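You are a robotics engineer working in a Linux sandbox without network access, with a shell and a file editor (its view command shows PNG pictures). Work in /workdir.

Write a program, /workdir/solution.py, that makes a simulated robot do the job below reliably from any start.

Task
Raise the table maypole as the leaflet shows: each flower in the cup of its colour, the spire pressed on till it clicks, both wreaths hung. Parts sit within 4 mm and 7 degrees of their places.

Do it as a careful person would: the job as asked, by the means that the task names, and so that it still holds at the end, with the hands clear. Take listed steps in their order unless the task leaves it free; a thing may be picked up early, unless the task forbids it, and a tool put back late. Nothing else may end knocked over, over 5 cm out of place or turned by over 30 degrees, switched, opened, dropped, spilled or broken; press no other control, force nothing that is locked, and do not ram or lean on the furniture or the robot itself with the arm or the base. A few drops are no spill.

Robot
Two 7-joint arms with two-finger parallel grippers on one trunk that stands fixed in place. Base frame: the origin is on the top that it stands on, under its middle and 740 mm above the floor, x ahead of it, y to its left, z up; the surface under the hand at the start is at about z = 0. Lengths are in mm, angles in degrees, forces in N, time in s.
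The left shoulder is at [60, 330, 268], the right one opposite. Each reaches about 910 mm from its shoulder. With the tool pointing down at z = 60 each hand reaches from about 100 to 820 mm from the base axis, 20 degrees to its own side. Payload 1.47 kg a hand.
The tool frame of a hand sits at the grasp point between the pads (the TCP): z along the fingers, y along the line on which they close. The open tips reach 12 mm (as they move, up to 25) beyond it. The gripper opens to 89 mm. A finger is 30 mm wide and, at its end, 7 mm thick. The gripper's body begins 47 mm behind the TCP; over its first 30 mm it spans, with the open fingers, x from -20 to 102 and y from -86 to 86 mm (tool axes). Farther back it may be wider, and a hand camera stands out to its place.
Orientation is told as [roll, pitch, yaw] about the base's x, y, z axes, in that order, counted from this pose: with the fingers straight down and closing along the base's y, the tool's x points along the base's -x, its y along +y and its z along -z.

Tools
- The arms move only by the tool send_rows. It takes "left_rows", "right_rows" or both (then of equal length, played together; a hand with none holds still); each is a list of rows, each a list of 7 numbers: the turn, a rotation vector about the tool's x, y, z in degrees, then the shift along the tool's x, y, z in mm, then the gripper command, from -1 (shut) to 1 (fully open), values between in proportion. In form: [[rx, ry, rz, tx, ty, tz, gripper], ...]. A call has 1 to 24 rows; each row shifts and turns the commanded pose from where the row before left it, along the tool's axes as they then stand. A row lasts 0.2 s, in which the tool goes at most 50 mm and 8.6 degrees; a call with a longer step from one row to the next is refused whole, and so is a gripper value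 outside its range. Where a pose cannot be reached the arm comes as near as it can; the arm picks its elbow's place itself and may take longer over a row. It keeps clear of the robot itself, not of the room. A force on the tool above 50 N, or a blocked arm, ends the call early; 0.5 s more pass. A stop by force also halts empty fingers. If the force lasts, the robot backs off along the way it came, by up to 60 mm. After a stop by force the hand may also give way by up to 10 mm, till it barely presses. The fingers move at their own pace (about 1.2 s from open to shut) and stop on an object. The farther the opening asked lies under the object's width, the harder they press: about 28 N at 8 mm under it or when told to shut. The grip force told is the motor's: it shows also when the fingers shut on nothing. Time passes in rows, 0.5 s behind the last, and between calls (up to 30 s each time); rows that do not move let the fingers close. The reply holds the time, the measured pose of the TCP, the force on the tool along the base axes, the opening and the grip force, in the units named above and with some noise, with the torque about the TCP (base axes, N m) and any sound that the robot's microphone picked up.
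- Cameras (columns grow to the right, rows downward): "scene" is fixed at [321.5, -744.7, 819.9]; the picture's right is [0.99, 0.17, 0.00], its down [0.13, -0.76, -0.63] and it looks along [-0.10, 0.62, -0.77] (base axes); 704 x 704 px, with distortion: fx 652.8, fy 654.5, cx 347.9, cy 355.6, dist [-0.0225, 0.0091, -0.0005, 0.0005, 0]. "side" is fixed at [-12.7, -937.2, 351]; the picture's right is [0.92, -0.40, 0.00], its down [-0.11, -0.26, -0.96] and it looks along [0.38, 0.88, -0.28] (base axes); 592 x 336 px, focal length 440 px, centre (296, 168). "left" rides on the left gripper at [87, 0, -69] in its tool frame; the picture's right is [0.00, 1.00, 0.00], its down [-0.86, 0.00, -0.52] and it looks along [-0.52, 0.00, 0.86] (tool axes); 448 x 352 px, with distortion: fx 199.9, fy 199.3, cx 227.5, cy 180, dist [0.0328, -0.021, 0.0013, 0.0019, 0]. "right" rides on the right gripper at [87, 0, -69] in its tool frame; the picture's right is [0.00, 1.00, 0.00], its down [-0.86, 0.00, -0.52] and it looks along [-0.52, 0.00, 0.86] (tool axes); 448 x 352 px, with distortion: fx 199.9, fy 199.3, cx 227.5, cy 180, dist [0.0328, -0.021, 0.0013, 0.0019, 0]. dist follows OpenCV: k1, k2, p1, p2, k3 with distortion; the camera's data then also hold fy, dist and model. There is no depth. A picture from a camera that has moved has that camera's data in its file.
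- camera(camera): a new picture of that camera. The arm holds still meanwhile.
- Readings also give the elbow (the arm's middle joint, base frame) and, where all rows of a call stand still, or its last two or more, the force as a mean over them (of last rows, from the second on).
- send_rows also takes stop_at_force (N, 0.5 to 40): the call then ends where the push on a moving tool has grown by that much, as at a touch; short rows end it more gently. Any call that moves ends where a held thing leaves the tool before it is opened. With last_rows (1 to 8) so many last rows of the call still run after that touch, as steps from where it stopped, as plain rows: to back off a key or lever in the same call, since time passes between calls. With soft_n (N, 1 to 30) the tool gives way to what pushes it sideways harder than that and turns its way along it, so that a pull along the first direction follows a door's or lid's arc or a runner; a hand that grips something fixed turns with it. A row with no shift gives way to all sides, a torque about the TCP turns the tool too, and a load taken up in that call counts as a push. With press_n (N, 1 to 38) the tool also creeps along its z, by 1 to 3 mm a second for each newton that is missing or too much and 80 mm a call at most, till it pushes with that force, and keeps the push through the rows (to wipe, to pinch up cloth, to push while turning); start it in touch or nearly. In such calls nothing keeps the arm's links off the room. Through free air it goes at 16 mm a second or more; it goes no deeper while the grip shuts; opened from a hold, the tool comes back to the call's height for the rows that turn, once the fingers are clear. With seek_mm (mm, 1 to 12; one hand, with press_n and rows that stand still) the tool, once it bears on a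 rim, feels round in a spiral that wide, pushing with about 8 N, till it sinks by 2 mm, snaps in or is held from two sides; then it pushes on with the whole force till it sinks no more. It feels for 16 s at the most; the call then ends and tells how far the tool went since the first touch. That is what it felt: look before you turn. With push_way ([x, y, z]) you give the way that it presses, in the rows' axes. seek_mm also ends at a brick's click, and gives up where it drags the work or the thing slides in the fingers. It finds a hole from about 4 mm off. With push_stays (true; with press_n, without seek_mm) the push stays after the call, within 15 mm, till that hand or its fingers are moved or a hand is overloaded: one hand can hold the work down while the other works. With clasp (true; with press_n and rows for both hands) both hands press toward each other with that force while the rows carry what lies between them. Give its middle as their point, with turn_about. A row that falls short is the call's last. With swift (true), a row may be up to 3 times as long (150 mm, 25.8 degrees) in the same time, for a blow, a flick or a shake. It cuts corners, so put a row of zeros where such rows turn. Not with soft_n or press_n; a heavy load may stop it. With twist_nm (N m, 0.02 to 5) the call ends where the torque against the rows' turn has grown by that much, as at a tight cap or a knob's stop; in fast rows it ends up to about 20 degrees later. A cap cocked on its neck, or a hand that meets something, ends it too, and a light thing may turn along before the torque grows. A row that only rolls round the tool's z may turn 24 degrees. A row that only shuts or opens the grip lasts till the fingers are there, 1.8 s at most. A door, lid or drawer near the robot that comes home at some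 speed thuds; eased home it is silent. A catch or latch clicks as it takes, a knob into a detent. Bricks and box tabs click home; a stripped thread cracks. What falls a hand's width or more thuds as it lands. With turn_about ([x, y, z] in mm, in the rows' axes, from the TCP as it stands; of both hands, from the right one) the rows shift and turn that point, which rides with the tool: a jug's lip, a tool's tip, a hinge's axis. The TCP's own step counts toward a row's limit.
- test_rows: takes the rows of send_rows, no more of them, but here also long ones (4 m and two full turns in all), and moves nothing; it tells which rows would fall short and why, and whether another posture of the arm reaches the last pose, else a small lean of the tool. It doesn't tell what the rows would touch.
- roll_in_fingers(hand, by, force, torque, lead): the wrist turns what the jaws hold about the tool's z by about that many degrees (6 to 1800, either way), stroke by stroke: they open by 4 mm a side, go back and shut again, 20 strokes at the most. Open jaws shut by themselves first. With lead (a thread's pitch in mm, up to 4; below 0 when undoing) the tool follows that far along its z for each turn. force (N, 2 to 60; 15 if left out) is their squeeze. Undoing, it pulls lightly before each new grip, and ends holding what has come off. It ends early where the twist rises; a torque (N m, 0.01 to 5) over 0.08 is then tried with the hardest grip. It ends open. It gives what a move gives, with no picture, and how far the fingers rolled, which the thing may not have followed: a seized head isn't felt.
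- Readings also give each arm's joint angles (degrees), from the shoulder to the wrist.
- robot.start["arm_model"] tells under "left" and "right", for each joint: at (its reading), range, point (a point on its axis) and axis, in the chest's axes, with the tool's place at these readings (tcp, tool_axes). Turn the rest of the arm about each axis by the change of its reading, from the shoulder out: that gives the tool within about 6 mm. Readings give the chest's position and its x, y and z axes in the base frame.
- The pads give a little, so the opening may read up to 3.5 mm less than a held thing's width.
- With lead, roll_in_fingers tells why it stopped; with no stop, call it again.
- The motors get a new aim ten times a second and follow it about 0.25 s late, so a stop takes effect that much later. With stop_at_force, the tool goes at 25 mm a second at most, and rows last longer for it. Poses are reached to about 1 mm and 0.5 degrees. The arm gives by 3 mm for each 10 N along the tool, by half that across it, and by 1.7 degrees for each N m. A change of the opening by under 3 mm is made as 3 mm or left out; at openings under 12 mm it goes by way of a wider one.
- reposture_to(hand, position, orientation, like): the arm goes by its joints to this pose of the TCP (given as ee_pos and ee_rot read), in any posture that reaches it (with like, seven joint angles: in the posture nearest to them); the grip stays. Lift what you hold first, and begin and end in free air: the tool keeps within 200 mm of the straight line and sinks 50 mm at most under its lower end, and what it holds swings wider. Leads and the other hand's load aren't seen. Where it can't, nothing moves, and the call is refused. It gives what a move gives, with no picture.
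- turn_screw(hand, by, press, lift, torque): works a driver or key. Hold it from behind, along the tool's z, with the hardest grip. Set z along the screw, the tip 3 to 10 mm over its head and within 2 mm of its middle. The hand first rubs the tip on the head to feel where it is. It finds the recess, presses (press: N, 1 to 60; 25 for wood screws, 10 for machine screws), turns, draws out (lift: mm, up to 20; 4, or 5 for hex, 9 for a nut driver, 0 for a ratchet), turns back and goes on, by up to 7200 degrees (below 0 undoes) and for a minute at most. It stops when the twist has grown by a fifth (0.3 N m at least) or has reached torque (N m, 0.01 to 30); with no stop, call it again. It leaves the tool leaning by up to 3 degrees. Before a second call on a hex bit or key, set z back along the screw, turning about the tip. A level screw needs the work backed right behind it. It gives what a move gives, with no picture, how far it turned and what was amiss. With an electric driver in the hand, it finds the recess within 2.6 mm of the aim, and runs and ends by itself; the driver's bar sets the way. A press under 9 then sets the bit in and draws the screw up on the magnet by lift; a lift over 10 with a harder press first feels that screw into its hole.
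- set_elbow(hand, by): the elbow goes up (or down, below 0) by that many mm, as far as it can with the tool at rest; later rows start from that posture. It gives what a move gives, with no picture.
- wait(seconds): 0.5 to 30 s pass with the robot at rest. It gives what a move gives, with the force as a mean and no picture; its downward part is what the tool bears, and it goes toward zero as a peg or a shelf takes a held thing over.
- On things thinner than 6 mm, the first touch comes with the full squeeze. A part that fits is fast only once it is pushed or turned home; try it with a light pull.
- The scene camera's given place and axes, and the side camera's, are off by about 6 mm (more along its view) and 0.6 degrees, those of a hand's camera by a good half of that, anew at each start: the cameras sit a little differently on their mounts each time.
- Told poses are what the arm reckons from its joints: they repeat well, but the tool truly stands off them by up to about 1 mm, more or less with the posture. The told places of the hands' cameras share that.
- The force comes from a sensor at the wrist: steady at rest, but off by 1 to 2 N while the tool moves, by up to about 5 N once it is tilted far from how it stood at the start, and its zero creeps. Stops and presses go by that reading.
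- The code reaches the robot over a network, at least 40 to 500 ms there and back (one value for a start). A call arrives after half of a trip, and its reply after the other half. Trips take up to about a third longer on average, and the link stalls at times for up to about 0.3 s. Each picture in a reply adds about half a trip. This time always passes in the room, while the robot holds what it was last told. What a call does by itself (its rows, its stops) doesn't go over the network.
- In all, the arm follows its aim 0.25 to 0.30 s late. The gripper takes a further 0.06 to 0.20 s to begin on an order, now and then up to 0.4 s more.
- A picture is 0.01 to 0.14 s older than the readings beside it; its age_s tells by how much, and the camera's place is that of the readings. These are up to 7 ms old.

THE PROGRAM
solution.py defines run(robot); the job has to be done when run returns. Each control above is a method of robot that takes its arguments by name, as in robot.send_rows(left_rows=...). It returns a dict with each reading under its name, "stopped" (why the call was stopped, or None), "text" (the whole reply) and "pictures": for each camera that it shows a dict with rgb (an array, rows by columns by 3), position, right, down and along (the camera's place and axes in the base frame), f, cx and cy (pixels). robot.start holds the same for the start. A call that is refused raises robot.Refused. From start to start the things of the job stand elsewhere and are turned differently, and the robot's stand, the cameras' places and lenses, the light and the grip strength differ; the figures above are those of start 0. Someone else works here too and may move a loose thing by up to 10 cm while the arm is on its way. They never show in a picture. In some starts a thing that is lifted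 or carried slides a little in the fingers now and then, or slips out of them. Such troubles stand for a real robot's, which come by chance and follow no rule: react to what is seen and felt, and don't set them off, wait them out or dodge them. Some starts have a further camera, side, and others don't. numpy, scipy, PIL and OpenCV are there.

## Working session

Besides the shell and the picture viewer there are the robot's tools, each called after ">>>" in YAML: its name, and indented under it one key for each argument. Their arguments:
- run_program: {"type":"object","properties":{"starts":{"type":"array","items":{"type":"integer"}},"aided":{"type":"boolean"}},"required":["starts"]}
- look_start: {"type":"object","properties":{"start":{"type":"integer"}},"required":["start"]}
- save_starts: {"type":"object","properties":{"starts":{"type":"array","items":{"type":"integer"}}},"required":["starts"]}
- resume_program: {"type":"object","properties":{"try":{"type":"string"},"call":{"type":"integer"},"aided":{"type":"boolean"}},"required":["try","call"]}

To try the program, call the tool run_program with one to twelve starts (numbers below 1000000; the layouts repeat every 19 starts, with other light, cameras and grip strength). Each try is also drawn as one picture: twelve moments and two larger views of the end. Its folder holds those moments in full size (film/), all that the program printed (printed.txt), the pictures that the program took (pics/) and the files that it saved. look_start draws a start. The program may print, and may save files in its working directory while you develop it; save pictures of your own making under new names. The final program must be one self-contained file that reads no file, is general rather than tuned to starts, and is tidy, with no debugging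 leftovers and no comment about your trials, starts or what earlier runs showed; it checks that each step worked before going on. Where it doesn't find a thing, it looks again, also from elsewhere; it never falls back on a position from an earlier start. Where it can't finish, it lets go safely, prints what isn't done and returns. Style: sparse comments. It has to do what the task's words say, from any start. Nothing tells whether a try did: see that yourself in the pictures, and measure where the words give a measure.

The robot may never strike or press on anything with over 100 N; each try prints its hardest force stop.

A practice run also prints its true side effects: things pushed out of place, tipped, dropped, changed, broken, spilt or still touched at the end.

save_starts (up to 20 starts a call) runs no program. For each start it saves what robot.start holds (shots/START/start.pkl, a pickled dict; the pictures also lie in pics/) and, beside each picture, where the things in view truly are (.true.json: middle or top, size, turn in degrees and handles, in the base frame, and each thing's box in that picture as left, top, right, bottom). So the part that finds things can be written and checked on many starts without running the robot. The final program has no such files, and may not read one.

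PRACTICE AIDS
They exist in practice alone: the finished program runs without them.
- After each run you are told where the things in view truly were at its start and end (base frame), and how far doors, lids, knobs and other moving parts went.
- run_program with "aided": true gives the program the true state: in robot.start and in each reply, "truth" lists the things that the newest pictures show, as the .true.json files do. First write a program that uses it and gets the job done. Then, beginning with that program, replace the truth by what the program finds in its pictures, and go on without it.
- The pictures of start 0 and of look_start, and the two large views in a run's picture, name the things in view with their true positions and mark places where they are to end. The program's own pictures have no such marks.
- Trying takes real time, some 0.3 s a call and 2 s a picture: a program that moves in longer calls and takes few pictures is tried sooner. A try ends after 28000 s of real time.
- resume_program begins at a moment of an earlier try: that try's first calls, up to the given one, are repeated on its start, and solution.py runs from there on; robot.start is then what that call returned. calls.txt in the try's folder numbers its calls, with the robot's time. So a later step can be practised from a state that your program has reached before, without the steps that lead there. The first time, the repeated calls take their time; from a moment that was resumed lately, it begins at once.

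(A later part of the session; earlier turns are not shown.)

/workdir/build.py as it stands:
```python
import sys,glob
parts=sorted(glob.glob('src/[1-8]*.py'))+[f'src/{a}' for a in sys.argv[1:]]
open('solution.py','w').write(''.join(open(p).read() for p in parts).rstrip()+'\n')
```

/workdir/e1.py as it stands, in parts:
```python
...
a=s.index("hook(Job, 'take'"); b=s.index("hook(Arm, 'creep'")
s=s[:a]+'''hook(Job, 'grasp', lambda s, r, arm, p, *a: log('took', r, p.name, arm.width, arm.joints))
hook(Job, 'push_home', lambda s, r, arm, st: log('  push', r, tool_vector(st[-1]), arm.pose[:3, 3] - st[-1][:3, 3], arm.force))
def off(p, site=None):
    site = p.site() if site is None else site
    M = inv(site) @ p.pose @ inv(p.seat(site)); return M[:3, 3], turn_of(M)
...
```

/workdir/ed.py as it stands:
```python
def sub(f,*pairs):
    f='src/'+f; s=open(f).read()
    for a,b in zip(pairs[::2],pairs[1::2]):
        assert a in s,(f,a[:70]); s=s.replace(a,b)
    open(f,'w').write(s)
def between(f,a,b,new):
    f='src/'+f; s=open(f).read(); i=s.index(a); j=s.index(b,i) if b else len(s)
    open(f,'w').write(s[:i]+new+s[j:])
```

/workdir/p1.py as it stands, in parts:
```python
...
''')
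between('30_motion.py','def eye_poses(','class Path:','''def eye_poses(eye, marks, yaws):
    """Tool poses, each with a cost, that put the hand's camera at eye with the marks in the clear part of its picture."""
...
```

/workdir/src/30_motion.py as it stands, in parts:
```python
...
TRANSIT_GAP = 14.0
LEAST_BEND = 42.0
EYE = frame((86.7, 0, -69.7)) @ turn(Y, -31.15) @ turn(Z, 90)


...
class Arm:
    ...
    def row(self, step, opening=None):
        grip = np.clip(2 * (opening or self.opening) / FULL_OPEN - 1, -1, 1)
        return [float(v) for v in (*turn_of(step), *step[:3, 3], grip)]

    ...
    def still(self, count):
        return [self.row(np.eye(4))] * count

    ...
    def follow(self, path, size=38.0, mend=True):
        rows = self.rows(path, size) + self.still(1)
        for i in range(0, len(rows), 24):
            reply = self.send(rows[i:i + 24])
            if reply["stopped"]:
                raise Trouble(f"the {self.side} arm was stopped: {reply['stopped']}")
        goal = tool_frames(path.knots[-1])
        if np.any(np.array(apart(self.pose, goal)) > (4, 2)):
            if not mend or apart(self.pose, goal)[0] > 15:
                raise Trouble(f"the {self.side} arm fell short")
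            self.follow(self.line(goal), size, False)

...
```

```bash
cd /workdir && export OMP_NUM_THREADS=1 && python - <<'E'
from ed import *
sub('30_motion.py','''        rows = self.rows(path, size) + self.still(1)
        for i in range(0, len(rows), 24):
            reply''','''        if max(np.linalg.norm(row[:3]) for row in self.rows(path, size)) > ROW_TURN:
            size *= 0.7
        rows = self.rows(path, size) + self.still(1)
        for i in range(0, len(rows), 24):
            reply''','LEAST_BEND = 42.0\n','LEAST_BEND = 42.0\nROW_TURN = 8.4\n')
E
awk '{split($3,a,"#"); if (a[2]>=540 && a[2]<=560) print}' runs/025_start117/log.txt | grep -v "flower@" | cut -c1-150; awk '{split($3,a,"#"); if (a[2]>=480 && a[2]<=503) print}' runs/025_start109/log.txt | grep -v "flower@" | cut -c1-150; python build.py && wc -l solution.py && head -30 solution.py && grep -nE "^\s*#" solution.py | grep -v -- "-----" | cut -c1-150; grep -nE "open\(|pickle|truth|print\(" solution.py
```

```text
  722  138 #540 grip right (30, 17.5, np.float64(31.5), array([ 353.3, -474.2,   75.9,   29.9,   -0. ,   88.8]), array([ 3.5, -2.7, 22.6]))
  736  138 #547    creep False [-0.3 -0.  -0.1]
  739  138 #549 took True crossbar 18.1 [-26.   -4.9 -14.3 139.9  23.   66.6  37.7]
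  749  141 #558   regain [-0.7 -0.   0.3] 0.7334929307384065
  749  142 #558   refit [107, 105, 106] 0.69/589 foot@[ 405.4 -170.9   21.5] [0.4 0. ]
  749  142 #558   refit [107, 105, 106] 0.58/190 mast@[ 406.2 -169.9  123.5] [0.3 0.5]
  749  142 #558   refit [107, 105, 106] 0.77/588 crossbar@[ 401.6 -170.4  226. ] [0.1 0. ]
  749  142 #558   miss True [ 6.6 -0.3 38.4] [ 0.   2.3 -0.7]
  756  142 #560    creep True [-0.1  2.1 10.7]
  679  111 #482    creep False [-0.3  0.  -0.2]
  689  111 #490    creep False [-0.2 -0.8  0.4]
  699  111 #498    creep False [-0.3 -0.2 -0. ]
1948 solution.py
"""Raises the table maypole: flowers, mast, crossbar, spire, wreaths. Lengths in mm, angles in degrees."""
import collections
import contextlib
import functools
import itertools

import cv2
import numpy as np
from scipy.spatial.transform import Rotation

X, Y, Z = np.eye(3)
DOWN = np.diag([-1.0, 1.0, -1.0])


class Trouble(Exception):
    """A step that did not work out."""


# ---------------------------------------------------------------- geometry

def unit(v):
    return v / np.maximum(np.linalg.norm(v, axis=-1, keepdims=True), 1e-9)


def frame(p=(0, 0, 0), R=None):
    T = np.eye(4)
    T[:3, 3] = p
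    if R is not None:
        T[:3, :3] = R
    return T
714:# A colour is a stretch in the plane of log(red / green) and log(blue / green): ends, width, least brightness.
1066:    # Where on the pads a part may lie: across them and along them.
1068:    # How it may move when seated: mm and degrees, about its pivot.
1283:# Eye and target of the left hand's survey; the right hand's is its mirror image.
1286:# Bearing, distance and height of the eye from the foot, and the hand's yaw.
1577:# Where a peg feels for its hole, round the place that was measured.
1937:        print("Not done: " + ", ".join(undone) if undone else "The maypole stands.")
1947:            print(trouble)
```

>>> run_program:
  starts: [115,116,118,101,102,103,105,107]

```text
start 115: the program ran to its end; ended at 993 s after 682 calls; force stops 0; side effects: none; picture: runs/026_start115/film.png
truly, at the start (base frame, mm): maypole foot middle [319.0, -155.0, 22.0], turned 172.0 degrees; white wooden flower middle [410.0, 138.0, 32.0], turned -31.0 degrees; blue wooden flower middle [289.0, 114.0, 32.0], turned -85.0 degrees; yellow wooden flower middle [223.0, 99.0, 32.0], turned 10.0 degrees; red wooden flower middle [162.0, -25.0, 23.0], turned 5.0 degrees; purple wooden flower middle [274.0, 55.0, 32.0], turned 167.0 degrees; orange wooden flower middle [314.0, 196.0, 32.0], turned 103.0 degrees; pink wooden flower middle [7.0, 227.0, 23.0], turned 132.0 degrees; maypole mast middle [176.0, -468.0, 25.0], turned -180.0 degrees; crossbar middle [245.0, -465.0, 45.0], turned -90.0 degrees; wooden wreath middle [335.0, -410.0, 37.0], turned -90.0 degrees; wooden wreath middle [335.0, -520.0, 37.0], turned -90.0 degrees; maypole spire middle [254.0, 272.0, 19.0], turned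 -160.0 degrees; maypole leaflet middle [546.0, -165.0, 133.0], turned -90.0 degrees; flower board middle [290.0, 135.0, 12.0], turned -90.0 degrees; left sixth garden window middle [780.0, -369.0, 229.0], turned to 0.0 degrees (shut 0.0, open 70.0)
truly, at the end (base frame, mm): maypole foot middle [319.0, -155.0, 22.0], turned 172.0 degrees; white wooden flower middle [327.0, -98.0, 44.0], turned -68.0 degrees; blue wooden flower middle [280.0, -113.0, 44.0], turned -69.0 degrees; yellow wooden flower middle [261.0, -160.0, 44.0], turned 52.0 degrees; red wooden flower middle [287.0, -203.0, 44.0], turned -69.0 degrees; purple wooden flower middle [337.0, -211.0, 44.0], turned 112.0 degrees; orange wooden flower middle [374.0, -177.0, 44.0], turned 51.0 degrees; maypole mast middle [319.0, -156.0, 124.0], turned 172.0 degrees; crossbar middle [319.0, -155.0, 187.0], turned 172.0 degrees; wooden wreath middle [398.0, -166.0, 147.0], turned -9.0 degrees; wooden wreath middle [241.0, -144.0, 147.0], turned -8.0 degrees; maypole spire middle [319.0, -155.0, 253.0], turned 79.0 degrees; pole board middle [290.0, -465.0, 27.0], turned -90.0 degrees; left sixth garden window middle [780.0, -369.0, 229.0], turned to 0.0 degrees (shut 0.0, open 70.0); maypole leaflet middle [546.0, -165.0, 133.0], turned -90.0 degrees
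truly, parts that move: left sixth garden window turns from 0 (shut) to 70 (open) degrees: 0 at the start, 0 to 0 on the way, 0 at the end; right fifth garden window turns from 0 (shut) to 70 (open) degrees: 0 at the start, 0 to 0 on the way, 0 at the end; cake box left back ear turns from 90 (shut) to 0 (open) degrees: 0 at the start, 0 to 0 on the way, 0 at the end
The maypole stands.

start 116: the program ran to its end; ended at 1043 s after 737 calls; force stops 0; side effects: none; picture: runs/026_start116/film.png
truly, at the start (base frame, mm): maypole foot middle [290.0, -124.0, 22.0], turned -68.0 degrees; white wooden flower middle [434.0, 206.0, 32.0], turned -132.0 degrees; blue wooden flower middle [363.0, 112.0, 32.0], turned -105.0 degrees; yellow wooden flower middle [336.0, 172.0, 32.0], turned 30.0 degrees; red wooden flower middle [130.0, 128.0, 23.0], turned 53.0 degrees; purple wooden flower middle [362.0, 65.0, 32.0], turned 158.0 degrees; orange wooden flower middle [387.0, 237.0, 32.0], turned -178.0 degrees; pink wooden flower middle [226.0, 60.0, 32.0], turned 64.0 degrees; maypole mast middle [231.0, -427.0, 25.0], turned 179.0 degrees; crossbar middle [300.0, -425.0, 45.0], turned -91.0 degrees; wooden wreath middle [391.0, -372.0, 37.0], turned -91.0 degrees; wooden wreath middle [389.0, -482.0, 37.0], turned -91.0 degrees; maypole spire middle [349.0, 324.0, 15.0], turned 138.0 degrees; maypole leaflet middle [606.0, -131.0, 133.0], turned -91.0 degrees; flower board middle [355.0, 174.0, 12.0], turned -91.0 degrees; pole board middle [345.0, -426.0, 27.0], turned -91.0 degrees
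truly, at the end (base frame, mm): maypole foot middle [290.0, -124.0, 22.0], turned -68.0 degrees; white wooden flower middle [236.0, -147.0, 44.0], turned 172.0 degrees; blue wooden flower middle [274.0, -180.0, 44.0], turned 172.0 degrees; yellow wooden flower middle [324.0, -172.0, 44.0], turned -67.0 degrees; red wooden flower middle [348.0, -128.0, 44.0], turned -8.0 degrees; purple wooden flower middle [329.0, -82.0, 44.0], turned 172.0 degrees; orange wooden flower middle [281.0, -67.0, 44.0], turned 113.0 degrees; pink wooden flower middle [239.0, -96.0, 44.0], turned -7.0 degrees; maypole mast middle [290.0, -124.0, 124.0], turned 112.0 degrees; crossbar middle [290.0, -125.0, 187.0], turned -68.0 degrees; wooden wreath middle [260.0, -52.0, 147.0], turned -66.0 degrees; wooden wreath middle [322.0, -199.0, 147.0], turned -69.0 degrees; maypole spire middle [290.0, -124.0, 253.0], turned 59.0 degrees; pole board middle [345.0, -426.0, 27.0], turned -91.0 degrees
truly, parts that move: left sixth garden window turns from 0 (shut) to 70 (open) degrees: 0 at the start, 0 to 0 on the way, 0 at the end; right fifth garden window turns from 0 (shut) to 70 (open) degrees: 0 at the start, 0 to 0 on the way, 0 at the end; cake box left side turns from 90 (shut) to 0 (open) degrees: 0 at the start, 0 to 0 on the way, 0 at the end
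The maypole stands.

start 118: the program ran to its end; ended at 1264 s after 883 calls; force stops 0; side effects: none; picture: runs/026_start118/film.png
truly, at the start (base frame, mm): maypole foot middle [278.0, -9.0, 22.0], turned -119.0 degrees; white wooden flower middle [407.0, 376.0, 32.0], turned 146.0 degrees; blue wooden flower middle [237.0, 241.0, 32.0], turned -90.0 degrees; yellow wooden flower middle [350.0, 221.0, 32.0], turned 83.0 degrees; red wooden flower middle [148.0, 231.0, 23.0], turned -175.0 degrees; purple wooden flower middle [325.0, 161.0, 32.0], turned -95.0 degrees; orange wooden flower middle [496.0, 227.0, 32.0], turned -82.0 degrees; pink wooden flower middle [166.0, 382.0, 23.0], turned 124.0 degrees; maypole mast middle [238.0, -332.0, 25.0], turned -180.0 degrees; crossbar middle [307.0, -329.0, 45.0], turned -90.0 degrees; wooden wreath middle [396.0, -273.0, 37.0], turned -90.0 degrees; wooden wreath middle [397.0, -383.0, 37.0], turned -90.0 degrees; maypole spire middle [473.0, 289.0, 19.0], turned 5.0 degrees; maypole leaflet middle [606.0, -26.0, 133.0], turned -90.0 degrees; flower board middle [347.0, 271.0, 12.0], turned -90.0 degrees; pole board middle [352.0, -329.0, 27.0], turned -89.0 degrees
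truly, at the end (base frame, mm): maypole foot middle [278.0, -9.0, 22.0], turned -119.0 degrees; white wooden flower middle [227.0, 19.0, 44.0], turned 61.0 degrees; blue wooden flower middle [224.0, -31.0, 44.0], turned -120.0 degrees; yellow wooden flower middle [262.0, -65.0, 44.0], turned 1.0 degrees; red wooden flower middle [312.0, -56.0, 44.0], turned -119.0 degrees; purple wooden flower middle [335.0, -12.0, 44.0], turned -59.0 degrees; orange wooden flower middle [317.0, 34.0, 44.0], turned -120.0 degrees; pink wooden flower middle [268.0, 48.0, 44.0], turned 61.0 degrees; maypole mast middle [278.0, -9.0, 124.0], turned -119.0 degrees; crossbar middle [278.0, -10.0, 187.0], turned -119.0 degrees; wooden wreath middle [317.0, 59.0, 147.0], turned -119.0 degrees; wooden wreath middle [239.0, -80.0, 147.0], turned -119.0 degrees; maypole spire middle [278.0, -9.0, 253.0], turned 38.0 degrees; pole board middle [352.0, -329.0, 27.0], turned -89.0 degrees; flower board middle [347.0, 271.0, 12.0], turned -90.0 degrees
truly, parts that move: left sixth garden window turns from 0 (shut) to 70 (open) degrees: 0 at the start, 0 to 0 on the way, 0 at the end; right fifth garden window turns from 0 (shut) to 70 (open) degrees: 0 at the start, 0 to 0 on the way, 0 at the end; cake box back wall turns from 90 (shut) to 0 (open) degrees: -0 at the start, -0 to -0 on the way, -0 at the end
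The maypole stands.

start 101: the program ran to its end; ended at 966 s after 738 calls; force stops 0; side effects: none; picture: runs/026_start101/film.png
truly, at the start (base frame, mm): maypole foot middle [391.0, -67.0, 22.0], turned 172.0 degrees; white wooden flower middle [413.0, 281.0, 32.0], turned -171.0 degrees; blue wooden flower middle [321.0, 242.0, 32.0], turned 5.0 degrees; yellow wooden flower middle [416.0, 154.0, 32.0], turned -80.0 degrees; red wooden flower middle [273.0, 210.0, 32.0], turned -99.0 degrees; purple wooden flower middle [301.0, 115.0, 32.0], turned 27.0 degrees; orange wooden flower middle [466.0, 195.0, 32.0], turned 24.0 degrees; pink wooden flower middle [156.0, 142.0, 23.0], turned 155.0 degrees; maypole mast middle [286.0, -359.0, 25.0], turned 179.0 degrees; crossbar middle [355.0, -357.0, 45.0], turned -91.0 degrees; wooden wreath middle [446.0, -304.0, 37.0], turned -91.0 degrees; wooden wreath middle [444.0, -414.0, 37.0], turned -91.0 degrees; maypole spire middle [521.0, 297.0, 19.0], turned 29.0 degrees; flower board middle [412.0, 242.0, 12.0], turned -91.0 degrees; maypole leaflet middle [662.0, -64.0, 133.0], turned -91.0 degrees; pole board middle [400.0, -358.0, 27.0], turned -91.0 degrees
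truly, at the end (base frame, mm): maypole foot middle [391.0, -67.0, 22.0], turned 172.0 degrees; white wooden flower middle [399.0, -10.0, 44.0], turned 172.0 degrees; blue wooden flower middle [351.0, -24.0, 44.0], turned -8.0 degrees; yellow wooden flower middle [333.0, -72.0, 44.0], turned -68.0 degrees; red wooden flower middle [359.0, -115.0, 44.0], turned 172.0 degrees; purple wooden flower middle [408.0, -123.0, 44.0], turned -8.0 degrees; orange wooden flower middle [445.0, -88.0, 44.0], turned -8.0 degrees; pink wooden flower middle [441.0, -37.0, 44.0], turned 172.0 degrees; maypole mast middle [390.0, -68.0, 124.0], turned -8.0 degrees; crossbar middle [390.0, -68.0, 187.0], turned 172.0 degrees; wooden wreath middle [469.0, -80.0, 147.0], turned -8.0 degrees; wooden wreath middle [312.0, -59.0, 147.0], turned -8.0 degrees; maypole spire middle [390.0, -68.0, 253.0], turned 34.0 degrees; pole board middle [400.0, -358.0, 27.0], turned -91.0 degrees; flower board middle [412.0, 242.0, 12.0], turned -91.0 degrees
truly, parts that move: right fifth garden window turns from 0 (shut) to 70 (open) degrees: 0 at the start, 0 to 0 on the way, 0 at the end; cake box left lid wing turns from 90 (shut) to 0 (open) degrees: 0 at the start, 0 to 0 on the way, 0 at the end; cake box front wall turns from 90 (shut) to 0 (open) degrees: -0 at the start, -0 to -0 on the way, -0 at the end; left sixth garden window turns from 0 (shut) to 70 (open) degrees: 0 at the start, 0 to 0 on the way, 0 at the end
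The maypole stands.

start 102: the program ran to its end; ended at 1414 s after 981 calls; force stops 0; side effects: none; picture: runs/026_start102/film.png
truly, at the start (base frame, mm): maypole foot middle [365.0, -73.0, 22.0], turned 57.0 degrees; white wooden flower middle [479.0, 168.0, 32.0], turned -128.0 degrees; blue wooden flower middle [322.0, 187.0, 32.0], turned 116.0 degrees; yellow wooden flower middle [382.0, 201.0, 32.0], turned -133.0 degrees; red wooden flower middle [216.0, 228.0, 23.0], turned -143.0 degrees; purple wooden flower middle [406.0, 140.0, 32.0], turned 165.0 degrees; orange wooden flower middle [440.0, 275.0, 32.0], turned 95.0 degrees; pink wooden flower middle [203.0, 317.0, 23.0], turned -98.0 degrees; maypole mast middle [277.0, -385.0, 25.0], turned 180.0 degrees; crossbar middle [346.0, -382.0, 45.0], turned -90.0 degrees; wooden wreath middle [436.0, -327.0, 37.0], turned -90.0 degrees; wooden wreath middle [436.0, -437.0, 37.0], turned -90.0 degrees; maypole spire middle [488.0, 233.0, 19.0], turned 74.0 degrees; maypole leaflet middle [648.0, -82.0, 133.0], turned -90.0 degrees; flower board middle [391.0, 218.0, 12.0], turned -90.0 degrees; pole board middle [391.0, -382.0, 27.0], turned -90.0 degrees
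truly, at the end (base frame, mm): maypole foot middle [365.0, -73.0, 22.0], turned 57.0 degrees; white wooden flower middle [413.0, -105.0, 44.0], turned 177.0 degrees; blue wooden flower middle [420.0, -55.0, 44.0], turned 117.0 degrees; yellow wooden flower middle [384.0, -19.0, 44.0], turned -63.0 degrees; red wooden flower middle [335.0, -23.0, 44.0], turned 116.0 degrees; purple wooden flower middle [307.0, -66.0, 44.0], turned 116.0 degrees; orange wooden flower middle [323.0, -113.0, 44.0], turned 57.0 degrees; pink wooden flower middle [370.0, -131.0, 44.0], turned -123.0 degrees; maypole mast middle [364.0, -74.0, 124.0], turned -123.0 degrees; crossbar middle [365.0, -74.0, 187.0], turned 57.0 degrees; wooden wreath middle [320.0, -141.0, 147.0], turned -122.0 degrees; wooden wreath middle [407.0, -6.0, 147.0], turned -124.0 degrees; maypole spire middle [364.0, -74.0, 253.0], turned 162.0 degrees; pole board middle [391.0, -382.0, 27.0], turned -90.0 degrees; flower board middle [391.0, 218.0, 12.0], turned -90.0 degrees
The maypole stands.

start 103: the program ran to its end; ended at 1152 s after 709 calls; force stops 0; side effects: none; picture: runs/026_start103/film.png
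truly, at the start (base frame, mm): maypole foot middle [359.0, -167.0, 22.0], turned 139.0 degrees; white wooden flower middle [500.0, 93.0, 32.0], turned -157.0 degrees; blue wooden flower middle [397.0, 67.0, 32.0], turned -73.0 degrees; yellow wooden flower middle [333.0, 74.0, 32.0], turned 82.0 degrees; red wooden flower middle [239.0, 276.0, 32.0], turned -117.0 degrees; purple wooden flower middle [297.0, 134.0, 32.0], turned 121.0 degrees; orange wooden flower middle [430.0, 210.0, 32.0], turned 21.0 degrees; pink wooden flower middle [307.0, 0.0, 32.0], turned -24.0 degrees; maypole mast middle [276.0, -468.0, 25.0], turned -180.0 degrees; crossbar middle [345.0, -465.0, 45.0], turned -90.0 degrees; wooden wreath middle [435.0, -410.0, 37.0], turned -90.0 degrees; wooden wreath middle [435.0, -520.0, 37.0], turned -90.0 degrees; maypole spire middle [405.0, 267.0, 19.0], turned 168.0 degrees; maypole leaflet middle [646.0, -165.0, 133.0], turned -90.0 degrees; flower board middle [390.0, 135.0, 12.0], turned -90.0 degrees; pole board middle [390.0, -465.0, 27.0], turned -90.0 degrees
truly, at the end (base frame, mm): maypole foot middle [359.0, -167.0, 22.0], turned 139.0 degrees; white wooden flower middle [397.0, -123.0, 44.0], turned 140.0 degrees; blue wooden flower middle [348.0, -110.0, 44.0], turned -101.0 degrees; yellow wooden flower middle [308.0, -140.0, 44.0], turned 140.0 degrees; red wooden flower middle [306.0, -190.0, 44.0], turned 79.0 degrees; purple wooden flower middle [344.0, -223.0, 44.0], turned 79.0 degrees; orange wooden flower middle [394.0, -214.0, 44.0], turned -101.0 degrees; pink wooden flower middle [417.0, -169.0, 44.0], turned -41.0 degrees; maypole mast middle [359.0, -167.0, 124.0], turned 138.0 degrees; crossbar middle [359.0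, -167.0, 187.0], turned 140.0 degrees; wooden wreath middle [420.0, -217.0, 147.0], turned -40.0 degrees; wooden wreath middle [298.0, -116.0, 147.0], turned -40.0 degrees; maypole spire middle [359.0, -167.0, 253.0], turned 85.0 degrees; pole board middle [390.0, -465.0, 27.0], turned -90.0 degrees
truly, parts that move: left sixth garden window turns from 0 (shut) to 70 (open) degrees: 0 at the start, 0 to 0 on the way, 0 at the end; right fifth garden window turns from 0 (shut) to 70 (open) degrees: 0 at the start, 0 to 0 on the way, 0 at the end; cake box front wall turns from 90 (shut) to 0 (open) degrees: -0 at the start, -0 to -0 on the way, -0 at the end; cake box inner wall turns from 90 (shut) to 0 (open) degrees: -0 at the start, -0 to -0 on the way, -0 at the end; cake box left side turns from 90 (shut) to 0 (open) degrees: 0 at the start, 0 to 0 on the way, 0 at the end
The maypole stands.

start 105: the program ran to its end; ended at 1098 s after 806 calls; force stops 0; side effects: none; picture: runs/026_start105/film.png
truly, at the start (base frame, mm): maypole foot middle [412.0, -136.0, 22.0], turned -73.0 degrees; white wooden flower middle [423.0, 271.0, 32.0], turned -2.0 degrees; blue wooden flower middle [326.0, 170.0, 32.0], turned -41.0 degrees; yellow wooden flower middle [343.0, 60.0, 32.0], turned -74.0 degrees; red wooden flower middle [256.0, 327.0, 32.0], turned -88.0 degrees; purple wooden flower middle [280.0, 95.0, 32.0], turned -90.0 degrees; orange wooden flower middle [491.0, 335.0, 23.0], turned 144.0 degrees; pink wooden flower middle [334.0, 275.0, 32.0], turned -17.0 degrees; maypole mast middle [276.0, -418.0, 25.0], turned -180.0 degrees; crossbar middle [345.0, -415.0, 45.0], turned -90.0 degrees; wooden wreath middle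 [435.0, -360.0, 37.0], turned -90.0 degrees; wooden wreath middle [435.0, -470.0, 37.0], turned -90.0 degrees; maypole spire middle [533.0, 217.0, 18.0], turned 15.0 degrees; flower board middle [390.0, 185.0, 12.0], turned -90.0 degrees; maypole leaflet middle [646.0, -115.0, 133.0], turned -90.0 degrees; pole board middle [390.0, -415.0, 27.0], turned -90.0 degrees
truly, at the end (base frame, mm): maypole foot middle [412.0, -136.0, 22.0], turned -73.0 degrees; white wooden flower middle [357.0, -152.0, 44.0], turned -13.0 degrees; blue wooden flower middle [391.0, -189.0, 44.0], turned -134.0 degrees; yellow wooden flower middle [441.0, -186.0, 44.0], turned -14.0 degrees; red wooden flower middle [469.0, -145.0, 44.0], turned -74.0 degrees; purple wooden flower middle [455.0, -97.0, 44.0], turned -74.0 degrees; orange wooden flower middle [409.0, -78.0, 44.0], turned 47.0 degrees; pink wooden flower middle [364.0, -103.0, 44.0], turned -74.0 degrees; maypole mast middle [413.0, -136.0, 124.0], turned 107.0 degrees; crossbar middle [413.0, -136.0, 187.0], turned -73.0 degrees; wooden wreath middle [389.0, -59.0, 147.0], turned -74.0 degrees; wooden wreath middle [436.0, -212.0, 147.0], turned -73.0 degrees; maypole spire middle [413.0, -136.0, 253.0], turned 62.0 degrees; pole board middle [390.0, -415.0, 27.0], turned -90.0 degrees; flower board middle [390.0, 185.0, 12.0], turned -90.0 degrees
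truly, parts that move: left sixth garden window turns from 0 (shut) to 70 (open) degrees: 0 at the start, 0 to 0 on the way, 0 at the end; cake box left side turns from 90 (shut) to 0 (open) degrees: 0 at the start, 0 to 0 on the way, 0 at the end; right fifth garden window turns from 0 (shut) to 70 (open) degrees: 0 at the start, 0 to 0 on the way, 0 at the end
The maypole stands.

start 107: the program ran to its end; ended at 1581 s after 933 calls; force stops 0; side effects: none; picture: runs/026_start107/film.png
truly, at the start (base frame, mm): maypole foot middle [399.0, -52.0, 22.0], turned 145.0 degrees; white wooden flower middle [373.0, 247.0, 32.0], turned 2.0 degrees; blue wooden flower middle [280.0, 205.0, 32.0], turned -90.0 degrees; yellow wooden flower middle [326.0, 148.0, 32.0], turned -90.0 degrees; red wooden flower middle [221.0, 97.0, 23.0], turned 122.0 degrees; purple wooden flower middle [400.0, 157.0, 32.0], turned 121.0 degrees; orange wooden flower middle [518.0, 184.0, 32.0], turned -21.0 degrees; pink wooden flower middle [233.0, 306.0, 32.0], turned 70.0 degrees; maypole mast middle [276.0, -368.0, 25.0], turned -180.0 degrees; crossbar middle [345.0, -365.0, 45.0], turned -90.0 degrees; wooden wreath middle [435.0, -310.0, 37.0], turned -90.0 degrees; wooden wreath middle [435.0, -420.0, 37.0], turned -90.0 degrees; maypole spire middle [436.0, 345.0, 19.0], turned -178.0 degrees; flower board middle [390.0, 235.0, 12.0], turned -90.0 degrees; maypole leaflet middle [646.0, -65.0, 133.0], turned -90.0 degrees; pole board middle [390.0, -365.0, 27.0], turned -90.0 degrees
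truly, at the end (base frame, mm): maypole foot middle [399.0, -52.0, 22.0], turned 145.0 degrees; white wooden flower middle [432.0, -4.0, 44.0], turned -95.0 degrees; blue wooden flower middle [383.0, 4.0, 44.0], turned -96.0 degrees; yellow wooden flower middle [345.0, -30.0, 44.0], turned -95.0 degrees; red wooden flower middle [348.0, -81.0, 44.0], turned 84.0 degrees; purple wooden flower middle [390.0, -109.0, 44.0], turned 86.0 degrees; orange wooden flower middle [438.0, -94.0, 44.0], turned -35.0 degrees; pink wooden flower middle [456.0, -48.0, 44.0], turned 84.0 degrees; maypole mast middle [399.0, -51.0, 124.0], turned -35.0 degrees; crossbar middle [398.0, -51.0, 187.0], turned 145.0 degrees; wooden wreath middle [466.0, -96.0, 147.0], turned -36.0 degrees; wooden wreath middle [332.0, -6.0, 147.0], turned -34.0 degrees; maypole spire middle [399.0, -51.0, 253.0], turned 144.0 degrees; pole board middle [389.0, -365.0, 27.0], turned -90.0 degrees; flower board middle [390.0, 235.0, 12.0], turned -90.0 degrees
truly, parts that move: cake box front wall turns from 90 (shut) to 0 (open) degrees: -0 at the start, -0 to -0 on the way, -0 at the end; cake box left side turns from 90 (shut) to 0 (open) degrees: 0 at the start, 0 to 0 on the way, 0 at the end; left sixth garden window turns from 0 (shut) to 70 (open) degrees: 0 at the start, 0 to 0 on the way, 0 at the end; cake box back wall turns from 90 (shut) to 0 (open) degrees: -0 at the start, -0 to -0 on the way, -0 at the end
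the fingers missed the white flower
the spire slipped from the fingers
The maypole stands.
```

```bash
cd /workdir
cmp solution.py runs/026_start115/solution.py && echo same; ls runs/026_start115/pics | grep png | tail -5; ls runs/026_start115/film; python - <<'E'
import glob,cv2,numpy as np
fs=sorted(glob.glob('/workdir/runs/026_start115/pics/*.png'))[-4:]
ims=[cv2.resize(cv2.imread(f),(672,528),interpolation=cv2.INTER_CUBIC) for f in fs]
cv2.imwrite('/workdir/v/a.png',np.vstack([np.hstack(ims[:2]),np.hstack(ims[2:])]))
E
```

```text
same
705_right.png
722_right.png
725_right.png
728_right.png
732_right.png
00_0s.png
01_35s.png
02_60s.png
03_127s.png
04_183s.png
05_256s.png
06_319s.png
07_445s.png
08_610s.png
09_792s.png
10_883s.png
11_993s.png
```

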